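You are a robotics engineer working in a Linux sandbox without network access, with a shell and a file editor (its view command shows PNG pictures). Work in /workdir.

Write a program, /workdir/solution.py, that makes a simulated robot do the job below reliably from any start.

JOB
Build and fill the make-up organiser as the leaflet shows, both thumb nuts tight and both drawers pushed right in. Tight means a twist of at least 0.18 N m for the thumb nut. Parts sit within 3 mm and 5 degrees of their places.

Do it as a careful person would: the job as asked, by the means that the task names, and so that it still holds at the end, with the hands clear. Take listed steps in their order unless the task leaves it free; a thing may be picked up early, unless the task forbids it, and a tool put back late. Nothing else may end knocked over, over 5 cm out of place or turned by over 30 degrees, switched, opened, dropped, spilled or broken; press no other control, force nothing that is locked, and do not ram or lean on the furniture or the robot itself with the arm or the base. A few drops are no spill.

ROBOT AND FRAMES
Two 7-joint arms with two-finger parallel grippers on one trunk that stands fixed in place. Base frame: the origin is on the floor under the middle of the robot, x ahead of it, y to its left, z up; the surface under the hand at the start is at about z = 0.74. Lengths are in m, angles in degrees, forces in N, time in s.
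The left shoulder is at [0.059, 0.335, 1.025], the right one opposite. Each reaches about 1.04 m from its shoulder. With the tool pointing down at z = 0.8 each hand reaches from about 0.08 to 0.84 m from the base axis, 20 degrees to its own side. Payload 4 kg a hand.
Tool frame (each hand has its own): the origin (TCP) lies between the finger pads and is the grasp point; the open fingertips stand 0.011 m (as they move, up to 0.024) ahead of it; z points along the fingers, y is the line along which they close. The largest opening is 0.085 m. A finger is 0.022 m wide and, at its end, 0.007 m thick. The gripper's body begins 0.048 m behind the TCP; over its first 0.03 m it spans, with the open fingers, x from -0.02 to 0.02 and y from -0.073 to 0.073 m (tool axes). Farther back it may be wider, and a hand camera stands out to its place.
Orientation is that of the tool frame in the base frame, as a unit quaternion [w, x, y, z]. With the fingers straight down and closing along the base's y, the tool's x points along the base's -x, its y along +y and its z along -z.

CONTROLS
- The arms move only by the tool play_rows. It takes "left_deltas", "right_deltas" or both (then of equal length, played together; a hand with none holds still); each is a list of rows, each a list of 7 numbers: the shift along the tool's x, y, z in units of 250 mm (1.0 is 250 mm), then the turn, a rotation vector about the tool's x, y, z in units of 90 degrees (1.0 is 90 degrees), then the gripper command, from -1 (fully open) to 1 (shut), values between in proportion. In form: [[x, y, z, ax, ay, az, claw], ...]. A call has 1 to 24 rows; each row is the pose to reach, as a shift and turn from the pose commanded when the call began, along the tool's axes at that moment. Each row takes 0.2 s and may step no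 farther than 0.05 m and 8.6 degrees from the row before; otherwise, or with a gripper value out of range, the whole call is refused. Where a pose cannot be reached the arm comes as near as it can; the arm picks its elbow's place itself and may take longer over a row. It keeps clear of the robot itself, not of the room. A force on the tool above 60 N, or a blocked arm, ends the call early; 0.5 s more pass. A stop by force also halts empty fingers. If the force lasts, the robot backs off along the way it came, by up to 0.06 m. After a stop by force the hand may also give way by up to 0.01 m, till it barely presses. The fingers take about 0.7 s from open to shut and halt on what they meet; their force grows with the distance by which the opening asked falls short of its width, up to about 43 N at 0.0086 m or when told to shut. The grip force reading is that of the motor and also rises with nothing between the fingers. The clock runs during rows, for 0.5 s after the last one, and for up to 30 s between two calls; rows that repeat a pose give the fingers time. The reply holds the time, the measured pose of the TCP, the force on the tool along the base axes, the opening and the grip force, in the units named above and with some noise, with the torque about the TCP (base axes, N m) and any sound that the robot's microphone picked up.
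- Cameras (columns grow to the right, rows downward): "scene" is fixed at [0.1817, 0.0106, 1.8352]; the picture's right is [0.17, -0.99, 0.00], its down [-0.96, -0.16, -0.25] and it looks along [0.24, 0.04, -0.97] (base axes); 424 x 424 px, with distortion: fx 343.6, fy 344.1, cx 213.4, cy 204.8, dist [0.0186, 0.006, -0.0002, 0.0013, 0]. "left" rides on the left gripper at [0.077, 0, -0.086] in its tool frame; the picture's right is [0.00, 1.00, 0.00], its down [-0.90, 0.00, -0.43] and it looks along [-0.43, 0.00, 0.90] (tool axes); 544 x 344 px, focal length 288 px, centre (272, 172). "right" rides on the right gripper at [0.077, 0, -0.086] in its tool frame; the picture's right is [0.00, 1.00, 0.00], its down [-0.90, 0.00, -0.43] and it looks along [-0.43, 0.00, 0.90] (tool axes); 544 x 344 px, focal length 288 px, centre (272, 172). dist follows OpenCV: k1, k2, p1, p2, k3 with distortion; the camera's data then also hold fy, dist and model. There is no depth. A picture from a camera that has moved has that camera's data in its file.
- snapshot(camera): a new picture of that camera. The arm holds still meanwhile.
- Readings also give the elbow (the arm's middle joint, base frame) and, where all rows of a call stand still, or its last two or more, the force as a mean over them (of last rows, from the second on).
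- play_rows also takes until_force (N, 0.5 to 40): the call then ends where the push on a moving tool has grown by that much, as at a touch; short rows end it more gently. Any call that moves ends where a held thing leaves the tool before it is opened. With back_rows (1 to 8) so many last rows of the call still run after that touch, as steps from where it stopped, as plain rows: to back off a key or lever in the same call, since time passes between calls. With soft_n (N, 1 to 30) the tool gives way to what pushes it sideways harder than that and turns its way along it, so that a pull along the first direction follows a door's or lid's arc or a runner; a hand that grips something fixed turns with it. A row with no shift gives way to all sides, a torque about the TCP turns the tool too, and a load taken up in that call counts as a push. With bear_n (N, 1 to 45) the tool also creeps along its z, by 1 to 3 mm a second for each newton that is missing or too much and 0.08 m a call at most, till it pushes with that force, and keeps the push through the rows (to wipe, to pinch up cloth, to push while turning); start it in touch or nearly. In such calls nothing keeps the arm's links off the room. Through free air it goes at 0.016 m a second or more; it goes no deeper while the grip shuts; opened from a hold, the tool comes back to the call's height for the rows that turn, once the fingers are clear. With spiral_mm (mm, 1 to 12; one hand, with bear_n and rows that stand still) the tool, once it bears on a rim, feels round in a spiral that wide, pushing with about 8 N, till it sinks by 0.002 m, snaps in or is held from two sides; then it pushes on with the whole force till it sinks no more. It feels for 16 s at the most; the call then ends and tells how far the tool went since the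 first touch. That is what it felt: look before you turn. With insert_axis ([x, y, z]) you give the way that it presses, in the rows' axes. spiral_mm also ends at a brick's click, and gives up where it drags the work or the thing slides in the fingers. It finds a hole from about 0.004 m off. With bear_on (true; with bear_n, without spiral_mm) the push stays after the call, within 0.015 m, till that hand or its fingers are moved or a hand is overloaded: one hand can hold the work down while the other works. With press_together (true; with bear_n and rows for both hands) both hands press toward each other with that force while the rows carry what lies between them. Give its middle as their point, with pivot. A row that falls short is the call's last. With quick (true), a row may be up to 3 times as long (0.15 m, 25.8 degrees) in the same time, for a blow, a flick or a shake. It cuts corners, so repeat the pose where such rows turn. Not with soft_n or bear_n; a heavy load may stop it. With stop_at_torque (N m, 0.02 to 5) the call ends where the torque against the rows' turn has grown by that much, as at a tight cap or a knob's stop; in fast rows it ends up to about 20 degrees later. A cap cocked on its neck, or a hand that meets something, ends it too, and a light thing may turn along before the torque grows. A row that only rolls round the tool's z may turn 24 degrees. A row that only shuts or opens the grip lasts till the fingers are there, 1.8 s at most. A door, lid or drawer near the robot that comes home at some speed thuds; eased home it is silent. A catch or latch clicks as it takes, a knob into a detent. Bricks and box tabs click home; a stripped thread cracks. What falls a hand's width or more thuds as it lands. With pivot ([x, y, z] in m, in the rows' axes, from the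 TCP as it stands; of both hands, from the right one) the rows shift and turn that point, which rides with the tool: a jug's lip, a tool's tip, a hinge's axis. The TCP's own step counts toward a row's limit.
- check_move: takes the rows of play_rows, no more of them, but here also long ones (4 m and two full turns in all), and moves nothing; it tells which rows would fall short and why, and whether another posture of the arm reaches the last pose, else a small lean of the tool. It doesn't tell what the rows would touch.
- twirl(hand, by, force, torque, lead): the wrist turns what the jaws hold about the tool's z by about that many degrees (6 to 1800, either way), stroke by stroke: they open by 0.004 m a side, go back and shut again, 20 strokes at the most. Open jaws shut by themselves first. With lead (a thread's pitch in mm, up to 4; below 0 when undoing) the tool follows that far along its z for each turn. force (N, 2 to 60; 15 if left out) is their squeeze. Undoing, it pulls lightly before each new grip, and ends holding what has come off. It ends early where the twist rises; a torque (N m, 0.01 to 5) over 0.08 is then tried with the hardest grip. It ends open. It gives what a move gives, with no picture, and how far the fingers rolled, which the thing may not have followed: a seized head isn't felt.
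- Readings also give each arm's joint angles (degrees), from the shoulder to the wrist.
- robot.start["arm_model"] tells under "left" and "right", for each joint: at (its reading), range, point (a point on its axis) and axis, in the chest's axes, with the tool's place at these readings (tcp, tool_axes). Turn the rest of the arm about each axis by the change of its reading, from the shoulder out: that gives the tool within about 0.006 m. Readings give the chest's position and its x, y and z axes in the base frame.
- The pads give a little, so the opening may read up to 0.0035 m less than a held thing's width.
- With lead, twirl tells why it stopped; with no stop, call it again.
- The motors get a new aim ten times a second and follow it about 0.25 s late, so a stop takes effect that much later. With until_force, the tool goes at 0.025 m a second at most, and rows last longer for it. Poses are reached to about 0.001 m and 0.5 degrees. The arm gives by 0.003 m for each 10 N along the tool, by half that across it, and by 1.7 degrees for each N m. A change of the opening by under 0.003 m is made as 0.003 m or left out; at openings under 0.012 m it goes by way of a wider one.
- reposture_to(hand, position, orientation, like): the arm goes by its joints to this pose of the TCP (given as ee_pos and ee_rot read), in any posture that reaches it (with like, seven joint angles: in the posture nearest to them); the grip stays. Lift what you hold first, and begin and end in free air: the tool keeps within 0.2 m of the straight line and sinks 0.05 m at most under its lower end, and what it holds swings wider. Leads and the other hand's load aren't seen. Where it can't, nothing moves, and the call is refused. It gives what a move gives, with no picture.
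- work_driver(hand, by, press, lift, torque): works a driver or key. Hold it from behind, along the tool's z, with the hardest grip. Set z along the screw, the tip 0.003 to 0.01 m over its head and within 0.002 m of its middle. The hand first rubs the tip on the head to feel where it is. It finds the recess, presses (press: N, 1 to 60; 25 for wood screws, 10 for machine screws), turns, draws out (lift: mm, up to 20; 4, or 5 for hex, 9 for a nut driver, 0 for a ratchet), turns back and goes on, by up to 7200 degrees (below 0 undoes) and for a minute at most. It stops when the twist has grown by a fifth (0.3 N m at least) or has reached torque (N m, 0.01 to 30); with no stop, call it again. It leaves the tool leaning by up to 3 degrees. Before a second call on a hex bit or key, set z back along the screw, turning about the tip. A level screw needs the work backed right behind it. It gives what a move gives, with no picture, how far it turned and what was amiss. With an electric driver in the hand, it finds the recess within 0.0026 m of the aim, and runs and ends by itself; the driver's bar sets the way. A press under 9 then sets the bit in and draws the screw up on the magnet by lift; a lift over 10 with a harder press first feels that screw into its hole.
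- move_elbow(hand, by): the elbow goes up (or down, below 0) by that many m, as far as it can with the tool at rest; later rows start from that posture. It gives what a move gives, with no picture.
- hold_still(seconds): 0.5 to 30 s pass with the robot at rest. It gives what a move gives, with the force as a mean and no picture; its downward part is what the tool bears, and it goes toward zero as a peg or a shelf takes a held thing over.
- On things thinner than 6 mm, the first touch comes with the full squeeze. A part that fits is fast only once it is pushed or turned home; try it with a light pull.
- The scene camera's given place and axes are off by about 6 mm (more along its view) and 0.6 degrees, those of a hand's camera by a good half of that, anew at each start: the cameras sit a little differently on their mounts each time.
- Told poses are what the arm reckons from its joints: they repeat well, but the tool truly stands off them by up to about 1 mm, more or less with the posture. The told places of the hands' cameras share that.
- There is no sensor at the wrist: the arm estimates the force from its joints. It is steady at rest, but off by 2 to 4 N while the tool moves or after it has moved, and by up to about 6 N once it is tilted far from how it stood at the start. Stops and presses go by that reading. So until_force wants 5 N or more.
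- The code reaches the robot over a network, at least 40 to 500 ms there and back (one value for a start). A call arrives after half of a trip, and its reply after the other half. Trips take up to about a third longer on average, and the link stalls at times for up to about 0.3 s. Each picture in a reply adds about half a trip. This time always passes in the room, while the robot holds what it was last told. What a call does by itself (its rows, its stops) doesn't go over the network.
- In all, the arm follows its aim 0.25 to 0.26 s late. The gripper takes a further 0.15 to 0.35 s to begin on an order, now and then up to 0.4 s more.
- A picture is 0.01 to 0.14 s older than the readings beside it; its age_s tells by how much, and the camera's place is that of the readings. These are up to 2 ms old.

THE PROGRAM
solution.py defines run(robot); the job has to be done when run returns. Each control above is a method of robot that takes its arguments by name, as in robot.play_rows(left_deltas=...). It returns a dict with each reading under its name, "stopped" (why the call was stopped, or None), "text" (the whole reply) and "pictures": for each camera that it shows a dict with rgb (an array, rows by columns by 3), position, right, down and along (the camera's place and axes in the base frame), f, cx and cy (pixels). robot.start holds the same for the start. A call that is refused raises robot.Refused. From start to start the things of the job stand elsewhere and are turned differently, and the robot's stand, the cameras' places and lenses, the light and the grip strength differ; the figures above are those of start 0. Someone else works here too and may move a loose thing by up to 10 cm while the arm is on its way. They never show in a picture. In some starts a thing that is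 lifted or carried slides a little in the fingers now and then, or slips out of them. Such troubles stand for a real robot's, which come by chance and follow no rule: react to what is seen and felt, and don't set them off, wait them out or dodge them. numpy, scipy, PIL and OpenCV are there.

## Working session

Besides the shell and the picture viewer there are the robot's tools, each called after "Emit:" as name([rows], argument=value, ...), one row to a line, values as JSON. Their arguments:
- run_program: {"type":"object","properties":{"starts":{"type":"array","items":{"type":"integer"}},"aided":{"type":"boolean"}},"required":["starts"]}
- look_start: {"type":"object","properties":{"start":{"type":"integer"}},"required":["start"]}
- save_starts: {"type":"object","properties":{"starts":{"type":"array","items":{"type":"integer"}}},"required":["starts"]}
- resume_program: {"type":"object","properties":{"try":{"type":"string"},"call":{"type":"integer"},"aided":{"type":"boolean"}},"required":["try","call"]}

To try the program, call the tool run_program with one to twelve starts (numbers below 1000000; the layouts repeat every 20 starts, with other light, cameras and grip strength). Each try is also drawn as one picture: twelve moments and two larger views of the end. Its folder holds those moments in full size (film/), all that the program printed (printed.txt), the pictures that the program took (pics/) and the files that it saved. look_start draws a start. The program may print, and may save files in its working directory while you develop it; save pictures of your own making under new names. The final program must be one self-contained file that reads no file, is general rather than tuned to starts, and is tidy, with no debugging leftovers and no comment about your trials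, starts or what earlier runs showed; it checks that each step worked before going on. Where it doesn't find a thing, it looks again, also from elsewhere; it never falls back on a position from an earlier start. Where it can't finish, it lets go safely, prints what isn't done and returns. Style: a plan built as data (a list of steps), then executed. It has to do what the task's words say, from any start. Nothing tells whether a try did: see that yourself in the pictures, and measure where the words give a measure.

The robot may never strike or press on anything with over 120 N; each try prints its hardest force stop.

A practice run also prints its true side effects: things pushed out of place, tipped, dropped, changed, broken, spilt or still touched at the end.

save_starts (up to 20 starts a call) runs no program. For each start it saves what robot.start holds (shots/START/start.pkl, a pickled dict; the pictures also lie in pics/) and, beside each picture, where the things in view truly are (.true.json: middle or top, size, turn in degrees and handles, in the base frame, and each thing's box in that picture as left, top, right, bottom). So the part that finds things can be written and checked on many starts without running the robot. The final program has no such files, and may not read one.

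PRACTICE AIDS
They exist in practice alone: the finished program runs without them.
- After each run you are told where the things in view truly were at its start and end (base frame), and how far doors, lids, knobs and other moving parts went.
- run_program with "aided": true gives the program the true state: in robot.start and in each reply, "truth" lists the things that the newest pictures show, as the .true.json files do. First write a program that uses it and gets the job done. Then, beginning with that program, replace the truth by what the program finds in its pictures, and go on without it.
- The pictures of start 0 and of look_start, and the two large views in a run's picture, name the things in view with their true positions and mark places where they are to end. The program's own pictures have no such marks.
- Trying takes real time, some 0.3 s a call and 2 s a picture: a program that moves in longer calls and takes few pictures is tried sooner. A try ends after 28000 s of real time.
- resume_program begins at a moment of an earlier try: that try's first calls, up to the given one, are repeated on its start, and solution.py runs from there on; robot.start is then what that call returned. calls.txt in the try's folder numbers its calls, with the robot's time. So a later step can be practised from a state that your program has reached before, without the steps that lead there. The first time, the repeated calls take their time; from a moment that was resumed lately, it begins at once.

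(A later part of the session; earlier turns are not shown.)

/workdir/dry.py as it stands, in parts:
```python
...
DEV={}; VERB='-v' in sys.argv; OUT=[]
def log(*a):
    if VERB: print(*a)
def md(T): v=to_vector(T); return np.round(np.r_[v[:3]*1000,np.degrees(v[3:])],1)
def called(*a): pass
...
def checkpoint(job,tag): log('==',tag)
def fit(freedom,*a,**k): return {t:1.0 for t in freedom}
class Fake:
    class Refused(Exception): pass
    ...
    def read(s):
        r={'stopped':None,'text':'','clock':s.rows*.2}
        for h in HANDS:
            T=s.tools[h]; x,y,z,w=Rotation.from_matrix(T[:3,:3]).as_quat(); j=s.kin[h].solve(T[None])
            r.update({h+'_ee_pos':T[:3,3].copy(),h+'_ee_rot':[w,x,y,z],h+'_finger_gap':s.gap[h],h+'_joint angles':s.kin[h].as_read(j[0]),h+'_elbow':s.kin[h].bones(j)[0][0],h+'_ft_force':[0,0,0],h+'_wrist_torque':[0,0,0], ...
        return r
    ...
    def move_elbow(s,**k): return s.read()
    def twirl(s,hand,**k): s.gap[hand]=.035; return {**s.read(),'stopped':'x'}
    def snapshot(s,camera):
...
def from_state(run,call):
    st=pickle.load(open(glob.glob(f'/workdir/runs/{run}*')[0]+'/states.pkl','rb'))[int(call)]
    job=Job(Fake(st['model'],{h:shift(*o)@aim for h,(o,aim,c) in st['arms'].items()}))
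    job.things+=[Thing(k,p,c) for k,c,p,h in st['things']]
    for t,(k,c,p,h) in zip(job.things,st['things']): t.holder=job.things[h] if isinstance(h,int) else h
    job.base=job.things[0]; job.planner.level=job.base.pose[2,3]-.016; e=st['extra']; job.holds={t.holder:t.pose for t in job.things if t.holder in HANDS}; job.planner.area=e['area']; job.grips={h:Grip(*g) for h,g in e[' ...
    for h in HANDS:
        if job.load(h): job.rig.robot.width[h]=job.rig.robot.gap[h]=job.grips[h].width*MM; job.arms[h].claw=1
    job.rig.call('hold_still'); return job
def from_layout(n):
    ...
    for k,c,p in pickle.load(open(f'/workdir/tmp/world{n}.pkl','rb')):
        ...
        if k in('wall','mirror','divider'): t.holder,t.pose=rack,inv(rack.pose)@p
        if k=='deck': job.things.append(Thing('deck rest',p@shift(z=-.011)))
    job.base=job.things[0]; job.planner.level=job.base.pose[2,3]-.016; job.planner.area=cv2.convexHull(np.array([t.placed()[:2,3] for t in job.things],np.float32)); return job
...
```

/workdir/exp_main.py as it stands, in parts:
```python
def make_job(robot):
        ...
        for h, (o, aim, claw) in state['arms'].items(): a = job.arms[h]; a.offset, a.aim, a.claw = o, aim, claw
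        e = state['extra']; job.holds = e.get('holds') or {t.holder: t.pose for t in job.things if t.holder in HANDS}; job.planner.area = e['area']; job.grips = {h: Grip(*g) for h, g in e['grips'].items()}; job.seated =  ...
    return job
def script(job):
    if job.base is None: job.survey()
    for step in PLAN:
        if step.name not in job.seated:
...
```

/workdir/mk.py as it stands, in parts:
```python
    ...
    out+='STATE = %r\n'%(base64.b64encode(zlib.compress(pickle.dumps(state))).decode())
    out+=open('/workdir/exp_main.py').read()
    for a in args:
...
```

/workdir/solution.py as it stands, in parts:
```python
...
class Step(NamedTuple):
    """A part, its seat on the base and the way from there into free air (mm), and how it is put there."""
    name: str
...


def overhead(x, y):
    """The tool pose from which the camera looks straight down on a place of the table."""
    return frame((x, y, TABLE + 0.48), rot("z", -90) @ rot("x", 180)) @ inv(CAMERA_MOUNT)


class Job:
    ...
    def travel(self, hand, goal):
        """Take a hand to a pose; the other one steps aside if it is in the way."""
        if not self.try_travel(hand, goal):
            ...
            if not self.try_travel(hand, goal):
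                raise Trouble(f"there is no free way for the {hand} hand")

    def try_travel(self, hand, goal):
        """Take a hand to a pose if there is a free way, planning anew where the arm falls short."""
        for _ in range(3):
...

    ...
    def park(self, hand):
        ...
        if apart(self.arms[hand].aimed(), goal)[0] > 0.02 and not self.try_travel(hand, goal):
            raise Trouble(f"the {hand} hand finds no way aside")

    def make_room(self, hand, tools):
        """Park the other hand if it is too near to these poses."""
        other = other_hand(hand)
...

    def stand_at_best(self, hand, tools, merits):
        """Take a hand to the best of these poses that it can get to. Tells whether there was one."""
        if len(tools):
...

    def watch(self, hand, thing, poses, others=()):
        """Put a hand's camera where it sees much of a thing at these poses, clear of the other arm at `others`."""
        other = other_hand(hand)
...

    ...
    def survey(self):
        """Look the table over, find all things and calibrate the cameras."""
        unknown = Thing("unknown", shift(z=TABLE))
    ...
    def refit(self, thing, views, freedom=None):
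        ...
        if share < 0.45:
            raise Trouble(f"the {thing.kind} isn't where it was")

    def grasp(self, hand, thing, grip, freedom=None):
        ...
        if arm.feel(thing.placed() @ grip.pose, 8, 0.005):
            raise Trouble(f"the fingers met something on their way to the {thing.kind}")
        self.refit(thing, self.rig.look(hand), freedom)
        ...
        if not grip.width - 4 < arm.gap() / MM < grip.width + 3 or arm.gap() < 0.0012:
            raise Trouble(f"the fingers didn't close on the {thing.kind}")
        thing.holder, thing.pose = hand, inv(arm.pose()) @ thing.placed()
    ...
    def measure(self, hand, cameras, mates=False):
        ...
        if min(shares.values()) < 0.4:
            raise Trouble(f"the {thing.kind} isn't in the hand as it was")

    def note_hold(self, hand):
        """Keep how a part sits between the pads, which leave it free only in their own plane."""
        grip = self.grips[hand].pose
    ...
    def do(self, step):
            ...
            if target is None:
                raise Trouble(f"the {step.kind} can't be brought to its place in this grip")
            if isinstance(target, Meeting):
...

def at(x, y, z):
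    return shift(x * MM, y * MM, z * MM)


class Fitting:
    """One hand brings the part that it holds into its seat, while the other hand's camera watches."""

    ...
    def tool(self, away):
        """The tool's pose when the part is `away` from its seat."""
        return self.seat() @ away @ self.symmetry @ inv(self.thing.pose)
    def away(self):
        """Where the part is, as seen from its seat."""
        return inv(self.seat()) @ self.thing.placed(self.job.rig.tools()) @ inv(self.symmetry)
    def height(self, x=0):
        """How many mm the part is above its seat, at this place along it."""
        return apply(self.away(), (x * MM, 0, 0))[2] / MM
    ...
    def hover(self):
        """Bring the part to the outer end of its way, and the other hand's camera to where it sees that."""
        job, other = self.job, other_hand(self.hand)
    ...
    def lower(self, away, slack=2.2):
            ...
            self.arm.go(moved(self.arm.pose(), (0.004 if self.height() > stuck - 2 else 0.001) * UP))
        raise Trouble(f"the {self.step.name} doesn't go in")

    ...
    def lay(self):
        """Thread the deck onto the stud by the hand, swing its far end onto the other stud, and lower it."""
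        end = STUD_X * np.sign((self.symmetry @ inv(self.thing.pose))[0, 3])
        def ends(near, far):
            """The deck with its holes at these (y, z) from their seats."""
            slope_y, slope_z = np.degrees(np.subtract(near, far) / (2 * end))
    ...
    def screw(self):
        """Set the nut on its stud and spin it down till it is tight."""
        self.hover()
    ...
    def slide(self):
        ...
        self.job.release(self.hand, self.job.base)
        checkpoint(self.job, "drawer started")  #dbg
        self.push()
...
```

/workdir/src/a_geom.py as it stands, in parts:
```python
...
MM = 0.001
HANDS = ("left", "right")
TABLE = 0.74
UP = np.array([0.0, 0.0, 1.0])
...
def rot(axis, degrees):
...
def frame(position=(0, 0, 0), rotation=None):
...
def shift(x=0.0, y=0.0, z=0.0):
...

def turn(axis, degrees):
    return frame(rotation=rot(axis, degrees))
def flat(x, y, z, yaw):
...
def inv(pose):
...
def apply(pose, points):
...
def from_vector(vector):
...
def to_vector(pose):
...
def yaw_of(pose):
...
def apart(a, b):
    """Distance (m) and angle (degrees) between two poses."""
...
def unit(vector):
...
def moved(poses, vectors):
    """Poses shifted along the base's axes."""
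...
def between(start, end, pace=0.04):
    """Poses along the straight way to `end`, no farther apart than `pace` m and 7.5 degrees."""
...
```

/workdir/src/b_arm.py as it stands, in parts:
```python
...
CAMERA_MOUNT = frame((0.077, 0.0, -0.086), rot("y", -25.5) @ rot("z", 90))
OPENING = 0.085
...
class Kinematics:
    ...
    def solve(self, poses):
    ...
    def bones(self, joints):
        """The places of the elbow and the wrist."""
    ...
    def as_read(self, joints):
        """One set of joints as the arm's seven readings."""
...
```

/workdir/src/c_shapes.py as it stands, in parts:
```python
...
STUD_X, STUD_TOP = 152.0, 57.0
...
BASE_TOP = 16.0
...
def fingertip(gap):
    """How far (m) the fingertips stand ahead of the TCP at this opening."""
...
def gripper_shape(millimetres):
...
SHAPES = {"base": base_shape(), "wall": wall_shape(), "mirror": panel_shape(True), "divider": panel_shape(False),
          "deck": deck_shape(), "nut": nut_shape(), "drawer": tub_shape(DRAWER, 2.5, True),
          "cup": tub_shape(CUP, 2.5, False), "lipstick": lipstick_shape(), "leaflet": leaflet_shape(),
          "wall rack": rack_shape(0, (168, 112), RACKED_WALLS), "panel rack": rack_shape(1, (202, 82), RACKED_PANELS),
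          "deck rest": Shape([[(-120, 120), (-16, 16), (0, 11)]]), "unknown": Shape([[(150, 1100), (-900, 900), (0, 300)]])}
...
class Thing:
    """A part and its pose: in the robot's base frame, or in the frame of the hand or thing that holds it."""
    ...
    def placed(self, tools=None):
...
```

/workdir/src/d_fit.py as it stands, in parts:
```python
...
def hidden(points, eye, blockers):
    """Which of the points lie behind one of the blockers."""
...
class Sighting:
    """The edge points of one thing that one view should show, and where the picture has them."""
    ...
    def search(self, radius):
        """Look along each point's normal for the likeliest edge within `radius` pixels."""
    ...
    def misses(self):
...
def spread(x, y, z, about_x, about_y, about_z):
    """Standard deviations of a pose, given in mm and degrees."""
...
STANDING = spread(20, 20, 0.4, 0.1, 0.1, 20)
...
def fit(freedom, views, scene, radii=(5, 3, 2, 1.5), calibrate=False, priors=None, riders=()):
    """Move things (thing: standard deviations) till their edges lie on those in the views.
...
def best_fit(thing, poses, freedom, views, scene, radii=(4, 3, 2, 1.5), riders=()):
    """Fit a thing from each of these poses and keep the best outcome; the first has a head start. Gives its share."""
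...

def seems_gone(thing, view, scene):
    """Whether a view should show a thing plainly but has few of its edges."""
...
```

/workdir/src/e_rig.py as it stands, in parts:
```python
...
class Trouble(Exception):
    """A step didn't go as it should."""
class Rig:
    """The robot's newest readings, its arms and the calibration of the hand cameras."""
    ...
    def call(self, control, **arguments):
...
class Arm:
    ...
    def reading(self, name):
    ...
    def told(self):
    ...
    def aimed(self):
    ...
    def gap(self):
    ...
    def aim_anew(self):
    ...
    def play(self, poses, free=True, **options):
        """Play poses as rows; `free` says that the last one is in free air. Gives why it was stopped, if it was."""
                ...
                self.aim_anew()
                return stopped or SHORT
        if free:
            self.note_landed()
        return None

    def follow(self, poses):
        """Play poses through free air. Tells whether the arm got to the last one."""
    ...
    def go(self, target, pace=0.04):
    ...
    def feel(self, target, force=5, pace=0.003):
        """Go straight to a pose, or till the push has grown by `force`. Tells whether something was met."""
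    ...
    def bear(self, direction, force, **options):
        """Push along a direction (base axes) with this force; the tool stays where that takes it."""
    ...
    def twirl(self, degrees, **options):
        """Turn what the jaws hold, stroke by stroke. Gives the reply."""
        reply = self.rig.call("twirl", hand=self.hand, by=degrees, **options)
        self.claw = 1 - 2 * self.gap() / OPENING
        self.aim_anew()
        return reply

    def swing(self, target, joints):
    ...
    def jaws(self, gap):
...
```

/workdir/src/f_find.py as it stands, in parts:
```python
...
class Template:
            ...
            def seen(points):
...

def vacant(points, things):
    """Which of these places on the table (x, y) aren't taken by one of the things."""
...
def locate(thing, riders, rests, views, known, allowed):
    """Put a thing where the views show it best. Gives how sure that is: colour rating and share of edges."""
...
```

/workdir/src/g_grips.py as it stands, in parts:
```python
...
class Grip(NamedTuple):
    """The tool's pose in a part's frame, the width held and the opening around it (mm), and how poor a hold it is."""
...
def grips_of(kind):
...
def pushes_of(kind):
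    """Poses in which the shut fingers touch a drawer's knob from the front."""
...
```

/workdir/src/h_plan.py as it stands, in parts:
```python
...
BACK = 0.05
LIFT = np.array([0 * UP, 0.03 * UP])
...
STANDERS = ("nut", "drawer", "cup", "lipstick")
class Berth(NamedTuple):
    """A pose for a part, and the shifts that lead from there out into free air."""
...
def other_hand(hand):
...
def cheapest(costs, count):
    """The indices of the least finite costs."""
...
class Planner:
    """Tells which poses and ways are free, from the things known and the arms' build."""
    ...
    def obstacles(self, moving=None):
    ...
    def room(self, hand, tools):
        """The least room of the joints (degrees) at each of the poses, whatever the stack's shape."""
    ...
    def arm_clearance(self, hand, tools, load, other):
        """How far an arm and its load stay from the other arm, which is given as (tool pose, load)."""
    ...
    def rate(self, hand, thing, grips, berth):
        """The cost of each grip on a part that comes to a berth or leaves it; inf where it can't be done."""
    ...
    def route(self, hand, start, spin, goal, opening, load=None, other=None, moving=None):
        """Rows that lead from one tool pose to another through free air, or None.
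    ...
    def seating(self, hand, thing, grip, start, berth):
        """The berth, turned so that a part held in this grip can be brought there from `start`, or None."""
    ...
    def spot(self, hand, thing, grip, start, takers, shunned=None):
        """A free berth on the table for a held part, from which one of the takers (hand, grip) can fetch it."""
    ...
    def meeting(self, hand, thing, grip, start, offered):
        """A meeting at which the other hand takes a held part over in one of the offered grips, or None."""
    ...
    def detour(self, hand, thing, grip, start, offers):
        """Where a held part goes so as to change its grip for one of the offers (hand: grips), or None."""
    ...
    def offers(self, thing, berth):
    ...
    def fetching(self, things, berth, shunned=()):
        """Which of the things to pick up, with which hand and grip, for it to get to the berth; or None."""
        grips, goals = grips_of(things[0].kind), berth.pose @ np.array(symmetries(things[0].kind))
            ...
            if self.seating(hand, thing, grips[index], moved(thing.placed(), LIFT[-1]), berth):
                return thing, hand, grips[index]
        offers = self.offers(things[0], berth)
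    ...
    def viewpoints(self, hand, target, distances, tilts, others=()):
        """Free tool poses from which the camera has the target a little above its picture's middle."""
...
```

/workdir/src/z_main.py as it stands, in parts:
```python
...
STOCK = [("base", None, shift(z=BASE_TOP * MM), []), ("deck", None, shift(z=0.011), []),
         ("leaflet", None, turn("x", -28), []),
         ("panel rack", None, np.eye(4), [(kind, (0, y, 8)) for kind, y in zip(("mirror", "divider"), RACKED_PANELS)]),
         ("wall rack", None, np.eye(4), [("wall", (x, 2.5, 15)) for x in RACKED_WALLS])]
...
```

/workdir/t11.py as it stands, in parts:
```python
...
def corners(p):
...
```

View /workdir/runs/017_start0/film.png

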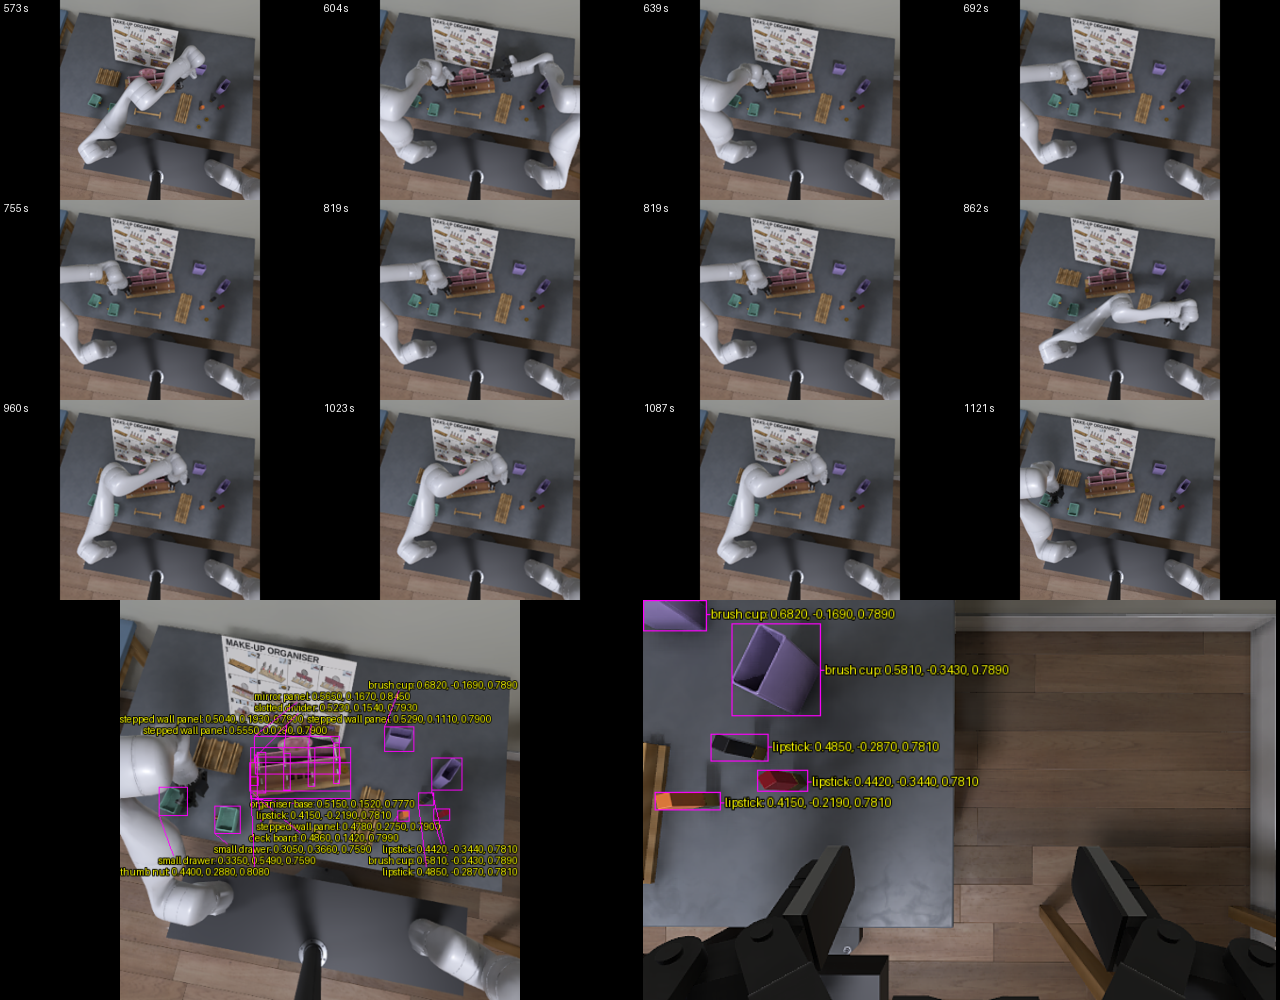

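```bash
cd /workdir; cat > src/j_job.py <<'E'


# ---------------------------------------------------------------- getting about and looking

SLID = spread(3, 3, 0.3, 0.05, 0.05, 2)
FRAME_PARTS = ("wall", "mirror", "divider", "deck")


def overhead(x, y):
    """The tool pose from which the camera looks straight down on a place of the table."""
    return frame((x, y, TABLE + 0.48), rot("z", -90) @ rot("x", 180)) @ inv(CAMERA_MOUNT)


def within_reach(places):
    return (places[:, 0] > 0.17) & (np.hypot(places[:, 0] - 0.06, np.abs(places[:, 1]) - 0.33) < 0.84)


def facing_robot(places):
    return (np.abs(places[:, 0] - 0.7) < 0.27) & (np.abs(places[:, 1]) < 0.6) & (np.sin(places[:, 2]) < -0.6)


class Bench:
    """The robot at its table: what it knows of the things, and how it gets about among them."""

    def __init__(self, robot):
        self.rig = Rig(robot)
        self.arms = self.rig.arms
        self.things = []
        self.doubted = []
        self.planner = Planner(robot.start, self.things)
        self.base = None

    def load(self, hand):
        return next((thing for thing in self.things if thing.holder == hand), None)

    def riders(self, holder):
        return [thing for thing in self.things if thing.holder is holder and thing.kind in FRAME_PARTS]

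    def doubt(self, thing):
        if thing not in self.doubted:
            log("   doubt", thing.kind, thing.colour)  #dbg
            self.doubted.append(thing)

    def look(self, *hands):
        """New views; loose things that are missing from them are noted."""
        views = self.rig.look(*hands)
        for thing in self.things:
            if thing.holder is None and thing.kind in STANDERS and any(seems_gone(thing, view, self.things) for view in views):
                self.doubt(thing)
        return views

    def try_travel(self, hand, goal):
        """Take a hand to a pose if there is a free way, planning anew where the arm falls short."""
        arm, other, model = self.arms[hand], other_hand(hand), self.planner.arms[hand]
        for _ in range(3):
            rows = self.planner.route(hand, arm.aimed(), model.sign * arm.reading("joint angles")[6], goal,
                                      round(max(arm.gap(), 0) / MM), self.load(hand), (self.arms[other].pose(), self.load(other)))
            if rows is None:
                return False
            arrived = arm.follow(rows)
            if np.linalg.norm(model.bones(model.solve(arm.told()[None]))[0] - arm.reading("elbow")) > 0.1:
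                arm.raise_elbow()
            if arrived:
                return True
        return False

    def travel(self, hand, goal):
        """Take a hand to a pose; the other one steps aside if it is in the way."""
        if not self.try_travel(hand, goal):
            self.park(other_hand(hand))
            if not self.try_travel(hand, goal):
                raise Trouble(f"there is no free way for the {hand} hand")

    def parking(self, hand):
        return overhead(0.42, 0.58 * self.planner.arms[hand].sign)

    def park(self, hand):
        if apart(self.arms[hand].aimed(), self.parking(hand))[0] > 0.02 and not self.try_travel(hand, self.parking(hand)):
            raise Trouble(f"the {hand} hand finds no way aside")

    def make_room(self, hand, tools):
        """Park the other hand if it is too near to these poses."""
        other = other_hand(hand)
        if self.planner.arm_clearance(hand, np.array(tools), self.load(hand), (self.arms[other].pose(), None)).min() < 0.06:
            self.park(other)

    def stand_at_best(self, hand, tools, merits):
        """Take a hand to the best of these poses that it can get to. Tells whether there was one."""
        if not len(tools):
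            return False
        model = self.planner.arms[hand]
        joints, now = model.solve(tools), model.solve(self.arms[hand].aimed()[None])
        costs = np.abs(joints - now).max(1) / 900 + 0.2 * np.exp(-model.room(joints) / 15) - merits
        return any(self.try_travel(hand, tools[index]) for index, in cheapest(costs, 8))

    def watch(self, hand, thing, poses, others=()):
        """Put a hand's camera where it sees much of a thing at these poses, clear of the other arm at `others`."""
        other = other_hand(hand)
        points = thing.shape.points[::max(len(thing.shape.points) // 40, 1)]
        points = np.vstack([apply(pose, points) for pose in poses])
        normal = poses[0][:3, (thing.shape.high - thing.shape.low).argmin()]
        others = [(tool, self.load(other)) for tool in [self.arms[other].pose(), *others]]
        nearest = 0.15 + 0.7 * thing.shape.radius
        tools = self.planner.viewpoints(hand, points.mean(0), nearest + np.array([0, 0.07, 0.15, 0.25]), (25, 45, 62), others)
        blockers = [(shape, pose, 0) for shape, pose in self.planner.obstacles(thing)]
        blockers += [(gripper_shape(30), tool, 0) for tool, _ in others[:2]]
        shown, merits = {}, []
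        for camera in tools @ CAMERA_MOUNT:
            eye, local = camera[:3, 3], apply(inv(camera), points)
            key = tuple(eye.round(3))
            if key not in shown:
                shown[key] = ~hidden(points, eye, blockers)
            across, down = local[:, :2].T / local[:, 2]
            framed = (np.abs(across) < 0.9) & (down > -0.55) & (down < 0.2)
            facing = 0.5 + 0.5 * abs(camera[:3, 2] @ normal) if thing.kind in FRAME_PARTS else 1
            merits.append((shown[key] & framed).mean() * facing * (nearest / local[:, 2].mean()) ** 0.7)
        self.arms[hand].jaws(OPENING)
        return self.stand_at_best(hand, tools, np.array(merits))

    def look_around(self, hand, place, distances, tilts, count):
        """Views of a place from several sides, with the camera turned another way each time."""
        other, views = other_hand(hand), []
        self.arms[hand].jaws(OPENING)
        tools = self.planner.viewpoints(hand, place, distances, tilts, [(self.arms[other].pose(), self.load(other))])
        for _ in range(count):
            merits = -0.3 * tools[:, 2, 2]
            for view in views:
                taken = view.tools[hand]
                merits += 0.5 * np.exp(-tools[:, :3, 0] @ taken[:3, 0] / 3) - np.exp(
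                    -np.linalg.norm((tools - taken) @ CAMERA_MOUNT[:, 3], axis=1) / 0.15)
            if self.stand_at_best(hand, tools, merits):
                views += self.rig.look(hand)
        return views

    def overview(self):
        """Views of the whole table."""
        views = []
        for hand, outer, inner in (("left", 0.48, 0.12), ("right", -0.40, -0.08)):
            if self.load(hand):
                continue
            self.arms[hand].jaws(OPENING)
            for x, y in ((0.62, outer), (0.37, outer), (0.37, inner), (0.62, inner)):
                if self.try_travel(hand, overhead(x, y)):
                    views += self.rig.look(hand)
            for target, heading in (((0.62, inner), (1, 0)), ((0.55, outer * 0.85), (0.5, np.sign(outer)))):
                tools = self.planner.viewpoints(hand, np.r_[target, TABLE], (0.5, 0.56), (30, 40))
                if self.stand_at_best(hand, tools, 3 * (tools @ CAMERA_MOUNT)[:, :2, 2] @ unit(np.array(heading))):
                    views += self.rig.look(hand)
            self.park(hand)
        return views

    def survey(self, stock):
        """Look the table over, find all things and calibrate the cameras."""
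        unknown = Thing("unknown", shift(z=TABLE))
        self.things.append(unknown)
        for hand, arm in self.arms.items():
            arm.go(shift(z=max(1.13 - arm.aimed()[2, 3], 0)) @ arm.aimed())
            model = self.planner.arms[hand]
            arm.swing(self.parking(hand), model.as_read(model.solve(self.parking(hand)[None])[0]))
        views = self.overview()
        self.things.remove(unknown)
        self.take_stock(stock, views)
        for hand in HANDS:
            end = 0.07 * np.sign(self.base.pose[1, 0]) * self.planner.arms[hand].sign
            views += self.look_around(hand, apply(self.base.pose, (end, 0, 0)), (0.22,), (15, 30), 3)
            self.park(hand)
        fit({thing: STANDING for thing in self.things if thing.holder is None and len(thing.shape.points)}, views,
            self.things, (3, 2, 1.5), calibrate=True)
        self.planner.level = self.base.pose[2, 3] - BASE_TOP * MM
        self.planner.area = cv2.convexHull(np.array([thing.placed()[:2, 3] for thing in self.things], np.float32))
        log("mounts", [md(inv(CAMERA_MOUNT) @ m) for m in self.rig.mounts.values()])  #dbg
        for t in self.things: log("  ", t.kind, t.colour, md(t.placed()))  #dbg

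    def take_stock(self, stock, views):
        for kind, colour, rest, riders in stock:
            thing = Thing(kind, np.eye(4), colour)
            riders = [Thing(name, at(*place), holder=thing) for name, place in riders]
            sure = locate(thing, riders, [rest], views, self.things, facing_robot if kind == "leaflet" else within_reach)
            log("found", kind, colour, np.round(sure, 2))  #dbg
            self.things += [thing] + riders
            if kind == "base":
                self.base = thing
            if kind == "deck":
                fit({self.base: STANDING, thing: STANDING}, views, self.things, (6, 4, 2.5, 1.5), calibrate=True)
                self.things.append(Thing("deck rest", thing.pose @ inv(rest)))

    def refind(self, thing):
        """Look again for a thing that isn't where it was: around that place, then all over the table."""
        last, riders = thing.pose, self.riders(thing)
        known = [other for other in self.things if other not in self.doubted + riders and other.holder not in HANDS]
        free = [hand for hand in (HANDS if last[1, 3] > 0 else HANDS[::-1]) if not self.load(hand)]
        self.park(other_hand(free[0]))
        views = self.look_around(free[0], np.r_[last[:2, 3], TABLE], (0.34, 0.42), (10, 30), 3)
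        if views and fit({thing: SLID}, views, self.things, riders=riders)[thing] > 0.7:
            log("   still there", thing.kind, md(inv(last) @ thing.pose))  #dbg
            return
        rests = rests_of(thing.kind)
        for allowed in (lambda places: np.linalg.norm(places[:, :2] - last[:2, 3], axis=1) < 0.25, within_reach):
            rating, share = locate(thing, riders, rests, views, known, allowed) if views else (0, 0)
            log("   refind", thing.kind, round(rating, 2), round(share, 2), md(thing.pose), "moved", md(inv(last) @ thing.pose))  #dbg
            if rating > 0.2 and share > 0.55:
                return
            thing.pose = last
            views += self.overview()
        raise Trouble(f"the {thing.kind} is nowhere to be seen")

    def settle_doubts(self):
        while self.doubted:
            self.refind(self.doubted[0])
            self.doubted.pop(0)


# ---------------------------------------------------------------- handling parts

IN_HAND = spread(1, 0.4, 1, 0.5, 1, 0.5)
SLIPPED = spread(4, 0.3, 4, 0.4, 8, 0.4)
RACKED = {"wall": spread(0.7, 1, 0.2, 0.1, 1, 0.3), "mirror": spread(1, 0.7, 0.2, 1, 0.1, 0.2),
          "divider": spread(1, 0.7, 0.2, 1, 0.1, 0.2)}


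class Hold(NamedTuple):
    """How a hand holds its part: the grip, the part's pose between the pads, and the share of its edges last seen."""
    grip: Grip
    pose: np.ndarray
    share: float


class Handling(Bench):
    """Picking parts up, keeping track of them in the hand, passing them on and putting them down."""

    def __init__(self, robot):
        super().__init__(robot)
        self.holds = {}

    def refit(self, thing, views, freedom):
        """Fit a part that is about to be gripped to new views."""
        rack, before = thing.holder, thing.placed()
        freedom = {thing: RACKED[thing.kind], rack: SLID} if rack else {thing: freedom}
        saved = {member: member.pose for member in freedom}
        share = fit(freedom, views, self.things, (4, 3, 2, 1.5), riders=self.riders(rack) if rack else ())[thing]
        log("   refit", thing.kind, round(share, 2), md(inv(before) @ thing.placed()))  #dbg
        if share < 0.5:
            for member, pose in saved.items():
                member.pose = pose
            self.doubt(rack or thing)
            raise Trouble(f"the {thing.kind} isn't where it was")

    def pinching(self, hand, grip):
        """Whether the shut fingers have something of this grip's width between them."""
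        return max(grip.width - 4, 1.2) < self.arms[hand].gap() / MM < grip.width + 3

    def grasp(self, hand, thing, grip, freedom=SLID):
        """Close a hand on a part; if that fails, the hand draws back."""
        arm = self.arms[hand]
        arm.jaws(grip.opening * MM)
        self.travel(hand, thing.placed() @ grip.pose @ shift(z=-BACK))
        self.refit(thing, self.look(hand), freedom)
        if any(np.linalg.norm((other.placed() - thing.placed())[:2, 3]) < 0.25 for other in self.doubted if other is not thing):
            raise Trouble(f"something near the {thing.kind} was moved")
        start = thing.placed() @ grip.pose @ shift(z=0.006 - BACK)
        arm.go(start)
        try:
            if arm.feel(thing.placed() @ grip.pose, 8, 0.005):
                raise Trouble(f"the fingers met something on their way to the {thing.kind}")
            self.refit(thing, self.look(hand), freedom)
            arm.jaws(0)
            log("   grasp", hand, thing.kind, "err", md(inv(arm.pose()) @ thing.placed() @ grip.pose), "gap", arm.gap(), grip.width, md(grip.pose))  #dbg
            if not self.pinching(hand, grip):
                raise Trouble(f"the fingers didn't close on the {thing.kind}")
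        except Trouble:
            arm.jaws(grip.opening * MM)
            arm.go(start, 0.015)
            self.doubt(thing.holder or thing)
            raise
        thing.holder, thing.pose = hand, inv(arm.pose()) @ thing.placed()
        self.note_hold(hand, grip, 1.0)
        if thing in self.doubted:
            self.doubted.remove(thing)

    def note_hold(self, hand, grip, share):
        """Keep how a part sits between the pads, which leave it free only in their own plane."""
        thing = self.load(hand)
        thing.pose = from_vector(to_vector(thing.pose @ grip.pose) * (1, 0, 1, 0, 1, 0)) @ inv(grip.pose)
        self.holds[hand] = Hold(grip, thing.pose, share)

    def pick(self, hand, thing, grip):
        self.make_room(hand, [thing.placed() @ grip.pose @ shift(z=-back) for back in (0, BACK)])
        self.grasp(hand, thing, grip)
        self.arms[hand].go(moved(self.arms[hand].aimed(), LIFT[-1]), 0.015)
        self.measure(hand, self.look(hand))

    def measure(self, hand, views):
        """Fit what a hand holds to new views; where its edges have gone, it has slid and is searched for."""
        thing, hold = self.load(hand), self.holds[hand]
        if not self.pinching(hand, hold.grip):
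            raise Trouble(f"the {thing.kind} has left the fingers")
        share = fit({thing: IN_HAND}, views, self.things, (4, 3, 2, 1.5), priors={thing: hold.pose})[thing]
        for shifts, turns in (((-4, 0, 4), (-10, -5, 0, 5, 10)), ((-10, -4, 2, 8), range(-60, 61, 8))):
            if share > (min(hold.share - 0.1, 0.8) if len(turns) < 6 else 0.5):
                break
            pad = shift(z=0.012)
            starts = [pad @ at(x, 0, z + 3) @ turn("y", angle) @ inv(pad) @ hold.pose
                      for x, z, angle in product(shifts, shifts, turns)]
            tight = thing.pose
            rough = sorted(starts, key=lambda start: -edge_share(thing, start, views, self.things, 4))
            found = best_fit(thing, rough[:8], SLIPPED, views, self.things, (5, 3.5, 2.5, 1.5))
            log("   slide?", round(share, 2), round(found, 2), md(thing.pose @ inv(tight)))  #dbg
            if found > share + 0.1:
                self.note_hold(hand, hold.grip, found)
                share = fit({thing: IN_HAND}, views, self.things, (3, 2, 1.5))[thing]
            else:
                thing.pose = tight
        self.holds[hand] = self.holds[hand]._replace(share=share)
        log("   measure", thing.kind, len(views), round(share, 2), "held", md(thing.pose @ hold.grip.pose), self.arms[hand].gap())  #dbg
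        if share < 0.4:
            raise Trouble(f"the {thing.kind} isn't in the hand as it was")

    def release(self, hand, holder=None):
        arm, thing = self.arms[hand], self.load(hand)
        pose = arm.pose() @ thing.pose
        arm.jaws(self.holds[hand].grip.opening * MM)
        thing.holder, thing.pose = holder, inv(holder.pose) @ pose if holder else pose
        arm.go(arm.aimed() @ shift(z=-BACK), 0.015)

    def hand_over(self, hand, meeting):
        thing, giver, taker = self.load(hand), self.arms[hand], other_hand(hand)
        self.park(taker)
        self.travel(hand, meeting.pose @ inv(thing.pose))
        self.measure(hand, self.look(hand))
        held = thing.pose
        thing.holder, thing.pose = None, giver.pose() @ held
        try:
            self.grasp(taker, thing, meeting.grip, spread(2, 2, 2, 0.7, 0.7, 0.7))
        except Trouble:
            thing.holder, thing.pose = hand, held
            self.doubted[:] = [other for other in self.doubted if other is not thing]
            raise
        giver.jaws(self.holds[hand].grip.opening * MM)
        giver.go(giver.aimed() @ shift(z=-BACK), 0.015)
        self.park(hand)
        self.measure(taker, self.look(taker))

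    def set_down(self, hand, berth):
        arm, thing = self.arms[hand], self.load(hand)
        self.make_room(hand, [berth.pose @ inv(thing.pose)])
        self.travel(hand, moved(berth.pose, LIFT[-1]) @ inv(thing.pose))
        self.measure(hand, self.look(hand))
        arm.go(moved(berth.pose, 0.015 * UP) @ inv(thing.pose))
        arm.feel(moved(berth.pose, -0.001 * UP) @ inv(thing.pose))
        self.release(hand)
        thing.pose = berth.pose

    def recover(self):
        """After a mishap, note what has left the hands; it will be looked for below where it was lost."""
        for hand, arm in self.arms.items():
            thing = self.load(hand)
            if thing and not self.pinching(hand, self.holds[hand].grip):
                pose = arm.pose() @ thing.pose
                thing.holder, thing.pose = None, flat(*pose[:2, 3], self.planner.level, yaw_of(pose))
                self.doubt(thing)
                arm.go(moved(arm.aimed(), 0.03 * UP))
E
cat > src/k_fitting.py <<'E'


# ---------------------------------------------------------------- putting parts in their seats

IN_PLACE = spread(1.5, 1.5, 3, 1.5, 1.5, 1.5)
TIGHT = 0.28


class Step(NamedTuple):
    """A part, its seat on the base and the way from there into free air (mm), and how it is put there."""
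    name: str
    kind: str
    seat: tuple
    way: tuple
    method: str
    colour: str = None


class Fitting:
    """One hand brings a part into its seat, while the other hand's camera watches."""

    def __init__(self, job, hand, step, thing, symmetry):
        self.job, self.hand, self.step, self.thing, self.symmetry = job, hand, step, thing, symmetry
        self.arm = job.arms[hand]
        self.cameras = [hand]

    def run(self):
        try:
            self.hover()
            getattr(self, self.step.method)()
        except Trouble:
            self.withdraw()
            raise
        self.confirm()

    def seat(self):
        return self.job.base.pose @ at(*self.step.seat)

    def tool(self, away):
        """The tool's pose when the part is `away` from its seat."""
        return self.seat() @ away @ self.symmetry @ inv(self.thing.pose)

    def away(self):
        """Where the part is, as seen from its seat."""
        return inv(self.seat()) @ self.thing.placed(self.job.rig.tools()) @ inv(self.symmetry)

    def height(self, x=0):
        """How many mm the part is above its seat, at this place along it."""
        return apply(self.away(), (x * MM, 0, 0))[2] / MM

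    def hover(self):
        """Bring the part to the outer end of its way, and the other hand's camera to where it sees that."""
        job, other = self.job, other_hand(self.hand)
        tools = [self.tool(at(*offset)) for offset in self.step.way]
        inner, outer = tools[0], tools[-1]
        tools.append(inner @ shift(z=-BACK))
        job.make_room(self.hand, tools)
        job.travel(self.hand, moved(outer, 0.012 * UP))
        if job.watch(other, self.thing, [inner @ self.thing.pose, outer @ self.thing.pose], tools):
            self.cameras = [other, self.hand]

    def withdraw(self):
        """Take a part that is still held back out along its way."""
        if self.thing.holder == self.hand and np.linalg.norm(self.away()[:3, 3]) < 0.12:
            way = np.array(self.step.way) * MM
            for start, end in zip(way, way[1:]):
                left = max((end - self.away()[:3, 3]) @ unit(end - start), 0)
                self.arm.feel(moved(self.arm.aimed(), self.seat()[:3, :3] @ unit(end - start) * left), 15)

    def track_base(self, views):
        job, base = self.job, self.job.base
        riders = [rider for rider in job.riders(base) if rider is not self.thing]
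        last = base.pose
        share = fit({base: SLID}, views, job.things, (4, 3, 2, 1.5), riders=riders)[base]
        if share < 0.65:
            starts = [last @ flat(x * MM, y * MM, 0, yaw) for x, y, yaw in product((-5, 0, 5), (-5, 0, 5), (-2, 0, 2))]
            share = best_fit(base, [base.pose] + starts, SLID, views, job.things, riders=riders)
        log("   base", round(share, 2), md(inv(last) @ base.pose))  #dbg
        if share < 0.5:
            base.pose = last
            job.doubt(base)
            raise Trouble("the base isn't where it was")

    def measure(self):
        views = self.job.look(*self.cameras)
        self.job.measure(self.hand, views)
        self.track_base(views)

    def advance(self, away):
        """Set the part on course, then move it on to `away` or till it meets something."""
        goal, now = self.tool(away), self.arm.aimed()
        left = (now - goal)[:3, 3] @ self.seat()[:3, :3]
        left = left * (np.abs(left) == np.abs(left).max())
        first = moved(goal, self.seat()[:3, :3] @ (left - np.clip(left, -0.002, 0.002)))
        rows = np.concatenate([between(now, first, 0.003), between(first, goal, 0.003)])
        stopped = self.arm.play(rows, free=away[2, 3] > 0.012, until_force=5)
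        log("   advance", md(away)[:3], "stopped" if stopped else "", md(self.away()), self.arm.reading("ft_force"))  #dbg

    def feel_in(self):
        """Feel round for the opening, bearing on the rim."""
        self.arm.bear(-UP, 8, spiral_mm=2)
        log("   spiral", md(self.away()), self.arm.reading("ft_force"))  #dbg

    def lower(self, offset, slack=2.2):
        """Lower the part to `offset` (mm); where it lands on a rim, feel for the opening."""
        enough = max(offset[2], 0) + slack
        for yaw in (0, 0, 0.5, -0.5, 1, -1):
            self.measure()
            if self.height() > enough:
                self.advance(at(*offset) @ turn("z", yaw * 0.06 / max(self.thing.shape.radius, 0.06)))
            if self.height() > enough:
                self.feel_in()
            if self.height() < enough:
                return
            self.arm.go(moved(self.arm.pose(), 0.004 * UP))
        raise Trouble(f"the {self.step.name} doesn't go in")

    def insert(self):
        """Lower the part down its way and let go."""
        for offset in self.step.way[::-1]:
            if self.height() > offset[2] + 2.2:
                self.lower(offset)
        self.job.release(self.hand, self.job.base)

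    def lay(self):
        """Thread the deck onto the stud by the hand, swing its far end onto the other stud, and lower it."""
        end = STUD_X * np.sign((self.symmetry @ inv(self.thing.pose))[0, 3])

        def ends(near, far):
            """The deck with its holes at these (y, z) from their seats."""
            slope_y, slope_z = np.degrees(np.subtract(near, far) / (2 * end))
            return at(end, *near) @ turn("z", slope_y) @ turn("y", -slope_z) @ at(-end, 0, 0)

        def swing(near, far, width):
            rows = [self.tool(ends((0, near), (width * share, far))) for share in (-1, -0.5, 0, 0.5, 1, 1, 0.5, 0, -0.5, -1, -1, 0)]
            self.arm.play(rows, free=False)

        for near, far in (((-4, 42), (-4, 42)), ((-4, 26), (-5, 29)), ((0, 21), (-3, 26)), ((0, 10), (-3, 20))):
            self.measure()
            self.advance(ends(near, far))
        if self.height(end) > 13:
            self.feel_in()
        for width in (3, 4, 5, 6):
            if self.height(end) > 13:
                raise Trouble("the deck doesn't go over the stud")
            swing(9, 16 - width, width)
            self.measure()
            log("   ends", self.height(end), self.height(-end))  #dbg
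            if self.height(-end) < 17.5 - width:
                break
        else:
            raise Trouble("the deck doesn't go over the far stud")
        self.advance(ends((0, -1), (0, -2)))
        if self.height(end) > 2.2:
            self.feel_in()
        self.measure()
        log("   ends", self.height(end), self.height(-end))  #dbg
        if self.height(-end) > 2.2:
            swing(0, -3, 2)
        self.job.release(self.hand, self.job.base)

    def screw(self):
        """Set the nut on its stud and spin it down till it is tight."""
        job, arm = self.job, self.arm
        for offset in self.step.way[:0:-1]:
            self.lower(offset)
        self.lower((0, 0, 5), 4.5)
        arm.jaws(0.036)
        self.thing.holder, self.thing.pose = job.base, at(*self.step.seat) @ self.symmetry
        job.park(other_hand(self.hand))
        self.cameras = [self.hand]
        checkpoint(job, "on stud")  #dbg
        for _ in range(8):
            yaw = yaw_of(inv(self.seat()) @ arm.aimed())
            arm.go(self.seat() @ flat(0, 0, 0.0055 + fingertip(0.026), yaw) @ turn("x", 180))
            reason = arm.twirl(720, lead=1.0, torque=TIGHT)
            self.inspect()
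            if reason and "torque asked" in reason:
                arm.go(arm.aimed() @ shift(z=-BACK), 0.015)
                return
        raise Trouble(f"the {self.step.name} doesn't get tight")

    def slide(self):
        """Start the drawer in its bay, let go of it and push it home."""
        inner, mouth, above = np.array(self.step.way)
        for offset in (above, mouth):
            self.measure()
            self.advance(at(*offset))
        for x, z in ((0, 0), (0, -0.7), (0, 0.7), (0.8, 0), (-0.8, 0), (0, -1.4)):
            self.measure()
            self.advance(at(*mouth + (x, 10, z)))
            self.measure()
            if self.away()[1, 3] / MM > mouth[1] + 8:
                break
            self.advance(at(*mouth))
        else:
            raise Trouble(f"{self.step.name} doesn't go into its bay")
        self.advance(at(*inner))
        self.measure()
        self.job.release(self.hand, self.job.base)
        checkpoint(self.job, "drawer started")  #dbg
        self.push()

    def push(self):
        """Push the drawer by its knob, with shut fingers, till it stops."""
        job, pushes = self.job, pushes_of("drawer")
        clear = min(self.away()[1, 3] / MM, 0) - 8
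        berth = Berth(self.seat(), np.array([(0, 0, 0), (0, clear * MM, 0)]) @ self.seat()[:3, :3].T)
        costs = np.array([job.planner.rate(hand, self.thing, pushes, berth) + (hand != self.hand) for hand in HANDS])
        if not np.isfinite(costs).any():
            raise Trouble(f"no hand gets at the knob of {self.step.name}")
        (side, index), = cheapest(costs, 1)
        hand, push = HANDS[side], pushes[index].pose
        arm = job.arms[hand]
        arm.jaws(0)
        job.make_room(hand, [self.seat() @ push])
        job.travel(hand, self.seat() @ at(0, clear, 0) @ push)
        log("   push", hand, md(push), md(self.away()))  #dbg
        met = arm.feel(self.seat() @ at(0, 1.5, 0) @ push)
        log("   pushed", met, md(inv(self.seat()) @ arm.pose() @ inv(push)), arm.reading("ft_force"))  #dbg
        self.thing.pose = inv(job.base.pose) @ self.seat() @ at(0, min((inv(self.seat()) @ arm.pose() @ inv(push))[1, 3] / MM, 0), 0)
        arm.go(self.seat() @ at(0, -8, 0) @ push)
        arm.go(arm.aimed() @ shift(z=-BACK), 0.015)

    def inspect(self):
        """Fit the part, let go of, to new pictures. Gives the share of its edges that were found."""
        job, thing = self.job, self.thing
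        views = job.look(*self.cameras)
        self.track_base(views)
        home = at(*self.step.seat) @ self.symmetry
        share = best_fit(thing, [home, thing.pose, home @ at(0, 0, 6)], IN_PLACE, views, job.things)
        log("   inspect", self.step.name, round(share, 2), md(self.away()))  #dbg
        return share

    def is_home(self):
        away, shape = self.away(), self.thing.shape
        feet = shape.corners[shape.corners[:, 2] == shape.low[2]]
        return (np.abs(apply(away, feet) - feet)[:, 2].max() < 0.0024 and away[2, 2] > np.cos(np.radians(4))
                and np.linalg.norm((apply(away, shape.middle) - shape.middle)[:2]) < 0.0026)

    def confirm(self):
        """Make sure that the part sits in its seat, with a second look from elsewhere if the first leaves doubt."""
        job, thing = self.job, self.thing
        share = self.inspect()
        if share < 0.5 or not self.is_home():
            self.cameras = [hand for hand in HANDS if job.watch(hand, thing, [thing.placed()])] or self.cameras
            share = self.inspect()
        if share >= 0.5 and thing.kind == "drawer" and not self.is_home():
            self.push()
            share = self.inspect()
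        if share < 0.5 or not self.is_home():
            thing.holder, thing.pose = None, thing.placed()
            if share < 0.5:
                job.doubt(thing)
            raise Trouble(f"the {self.step.name} doesn't sit in its place")
        thing.pose = at(*self.step.seat) @ self.symmetry


class Job(Handling):
    """Works through the steps of a plan."""

    def __init__(self, robot):
        super().__init__(robot)
        self.seated = {}

    def memory(self):  #dbg
        return dict(holds={h: (tuple(g.grip), g.pose, g.share) for h, g in self.holds.items()}, area=self.planner.area, seated={k: self.things.index(t) for k, t in self.seated.items()}, doubted=[self.things.index(t) for t in self.doubted])  #dbg

    def berth(self, step):
        return Berth(self.base.pose @ at(*step.seat), np.array(step.way) * MM @ self.base.pose[:3, :3].T)

    def do(self, step):
        """Bring a part to its seat, by as many changes of grip and fresh starts as that takes."""
        troubles = []
        for _ in range(20):
            try:
                self.settle_doubts()
                self.work_on(step)
            except Trouble as trouble:
                log("!! trouble", trouble)  #dbg
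                checkpoint(self, "trouble")  #dbg
                troubles.append(trouble)
                if len(troubles) > 5:
                    raise
                self.recover()
            if step.name in self.seated:
                return
        raise Trouble(f"the {step.name} didn't get to its place")

    def work_on(self, step):
        """Do the next thing that brings a step on."""
        hand = next((hand for hand in HANDS if self.load(hand)), None)
        berth = self.berth(step)
        if hand is None:
            loose = [thing for thing in self.things if thing.kind == step.kind and thing not in self.seated.values()
                     and step.colour in (None, thing.colour)]
            choice = self.planner.fetching(loose, berth)
            if choice is None:
                return self.clear_way(loose[0], berth)
            return self.pick(*choice)
        thing = self.load(hand)
        grip, start = self.holds[hand].grip._replace(pose=inv(thing.pose)), thing.placed(self.rig.tools())
        if thing.kind != step.kind or step.colour not in (None, thing.colour):
            return self.put_aside(hand)
        target = (self.planner.seating(hand, thing, grip, start, berth)
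                  or self.planner.detour(hand, thing, grip, start, self.planner.offers(thing, berth)))
        if target is None:
            raise Trouble(f"the {step.kind} can't be brought to its place in this grip")
        if isinstance(target, Meeting):
            self.hand_over(hand, target)
        elif target.way is LIFT:
            self.set_down(hand, target)
        else:
            checkpoint(self, "held " + step.name)  #dbg
            Fitting(self, hand, step, thing, inv(berth.pose) @ target.pose).run()
            self.seated[step.name] = thing

    def clear_way(self, thing, berth):
        """Pick up the loose thing that keeps a part from its seat."""
        loose = [other for other in self.things if other.holder is None and other.kind in STANDERS and other.kind != thing.kind]
        for other in sorted(loose, key=lambda other: apart(other.pose, berth.pose)[0])[:3]:
            self.planner.ignored = [other]
            blocks = self.planner.fetching([thing], berth) is not None
            self.planner.ignored = []
            grips = grips_of(other.kind)
            costs = np.array([self.planner.rate(hand, other, grips, Berth(other.pose, LIFT)) for hand in HANDS])
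            for side, index in cheapest(costs, 1) if blocks else []:
                return self.pick(HANDS[side], other, grips[index])
        raise Trouble(f"there is no way to bring a {thing.kind} to its place")

    def put_aside(self, hand):
        """Stand what a hand holds on a free spot well away from the organiser."""
        thing = self.load(hand)
        grip, start = self.holds[hand].grip._replace(pose=inv(thing.pose)), thing.placed(self.rig.tools())
        shunned = apply(self.base.pose, [(x, -0.07, 0) for x in (-0.12, 0, 0.12)])
        berth = self.planner.spot(hand, thing, grip, start, [(hand, grip)], shunned)
        if berth is None:
            raise Trouble(f"there is no free spot for the {thing.kind}")
        self.set_down(hand, berth)
E
python - <<'E'
p='src/a_geom.py'; s=open(p).read()
s=s.replace('''def turn(axis, degrees):''','''def at(x, y, z):
    """A shift given in mm."""
    return shift(x * MM, y * MM, z * MM)


def turn(axis, degrees):''')
open(p,'w').write(s)
p='src/d_fit.py'; s=open(p).read()
s=s.replace('''def seems_gone(''','''def edge_share(thing, pose, views, scene, radius):
    """How well the views have edges within `radius` pixels of those of a thing at this pose."""
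    thing.pose, hits = pose, [np.zeros(0)]
    for view in views:
        sighting = Sighting(thing, view, scene)
        if len(sighting.points):
            sighting.search(radius)
            hits.append(sighting.strength * np.exp(-(sighting.misses() / radius) ** 2))
    return np.concatenate(hits).sum() / max(sum(map(len, hits)), 15)


def seems_gone(''')
open(p,'w').write(s)
p='src/e_rig.py'; s=open(p).read()
s=s.replace('''Gives the reply."""
        reply = self.rig.call("twirl", hand=self.hand, by=degrees, **options)''','''Gives why it stopped, if it did."""
        stopped = self.rig.call("twirl", hand=self.hand, by=degrees, **options)["stopped"]''').replace('''        return reply
''','''        return stopped

    def raise_elbow(self):
        self.rig.call("move_elbow", hand=self.hand, by=0.3)
        self.aim_anew()
''')
open(p,'w').write(s)
p='src/f_find.py'; s=open(p).read()
s=s.replace('''def vacant(''','''def rests_of(kind):
    """The ways in which a thing may stand or lie on the table."""
    turns = {"wall": [("y", 90), ("y", -90)], "mirror": [("x", 90), ("x", -90)], "divider": [("x", 90)],
             "nut": [("x", 0), ("x", 180)], "lipstick": [("x", 0), ("x", 90)], "cup": [("x", 0), ("x", 90), ("y", 90)],
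             "drawer": [("x", 0), ("x", 180), ("x", -90), ("y", 90), ("y", -90)]}.get(kind, [("x", 0)])
    rests = [shift(z=-apply(turn(*each), SHAPES[kind].corners)[:, 2].min()) @ turn(*each) for each in turns]
    return {"base": [at(0, 0, BASE_TOP)], "deck": rests + [at(0, 0, 11)]}.get(kind, rests)


def vacant(''')
open(p,'w').write(s)
p='src/h_plan.py'; s=open(p).read()
s=s.replace("return thing, hand, grips[index]","return hand, thing, grips[index]").replace("Which of the things to pick up, with which hand and grip,","Which hand is to pick up which of the things, and in which grip,")
open(p,'w').write(s)
p='exp_main.py'; s=open(p).read()
i=s.index("        e = state['extra']"); j=s.index("    return job")
s=s[:i]+'''        e = state['extra']; job.planner.area = e['area']; job.seated = {k: job.things[i] for k, i in e['seated'].items()}
        if 'doubted' in e: job.holds = {h: Hold(Grip(*g), p, s) for h, (g, p, s) in e['holds'].items()}; job.doubted = [job.things[i] for i in e['doubted']]
'''+s[j:]
s=s.replace("job.survey()","job.survey(STOCK)").replace("def script(job):\n","def script(job):\n    job.recover()\n")
open(p,'w').write(s)
p='dry.py'; s=open(p).read()
s=s.replace("job.holds={t.holder:t.pose for t in job.things if t.holder in HANDS};","job.holds={h:Hold(Grip(*g),p,s) for h,(g,p,s) in e['holds'].items()} if 'doubted' in e else {};").replace(" job.grips={h:Grip(*g) for h,g in e['grips'].items()};","").replace("job.grips[h].width","job.holds[h].grip.width")
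s=s.replace("def fit(freedom,*a,**k): return {t:1.0 for t in freedom}","def fit(freedom,*a,**k): return {t:1.0 for t in freedom}\ndef seems_gone(*a): return False")
s=s.replace("'stopped':'x'","'stopped':'torque asked'")
s=s.replace("def log(*a):\n","def log(*a):\n    if a[0]=='!! trouble': OUT.append('[%s]'%a[1])\n")
open(p,'w').write(s)
E
OMP_NUM_THREADS=1 python dry.py 017:404 0; python mk.py resume=017:404
```

```text
017:404 Ldr Ldr Rcu Rcu Rli Rli Rli 6s/314s
0 Lwa Lwa Lwa Lwa Lmi Ldi Lde Lnu Lnu Ldr Ldr Rcu Rcu Rli Rli Rli 13s/682s
resume at drawer 1
```

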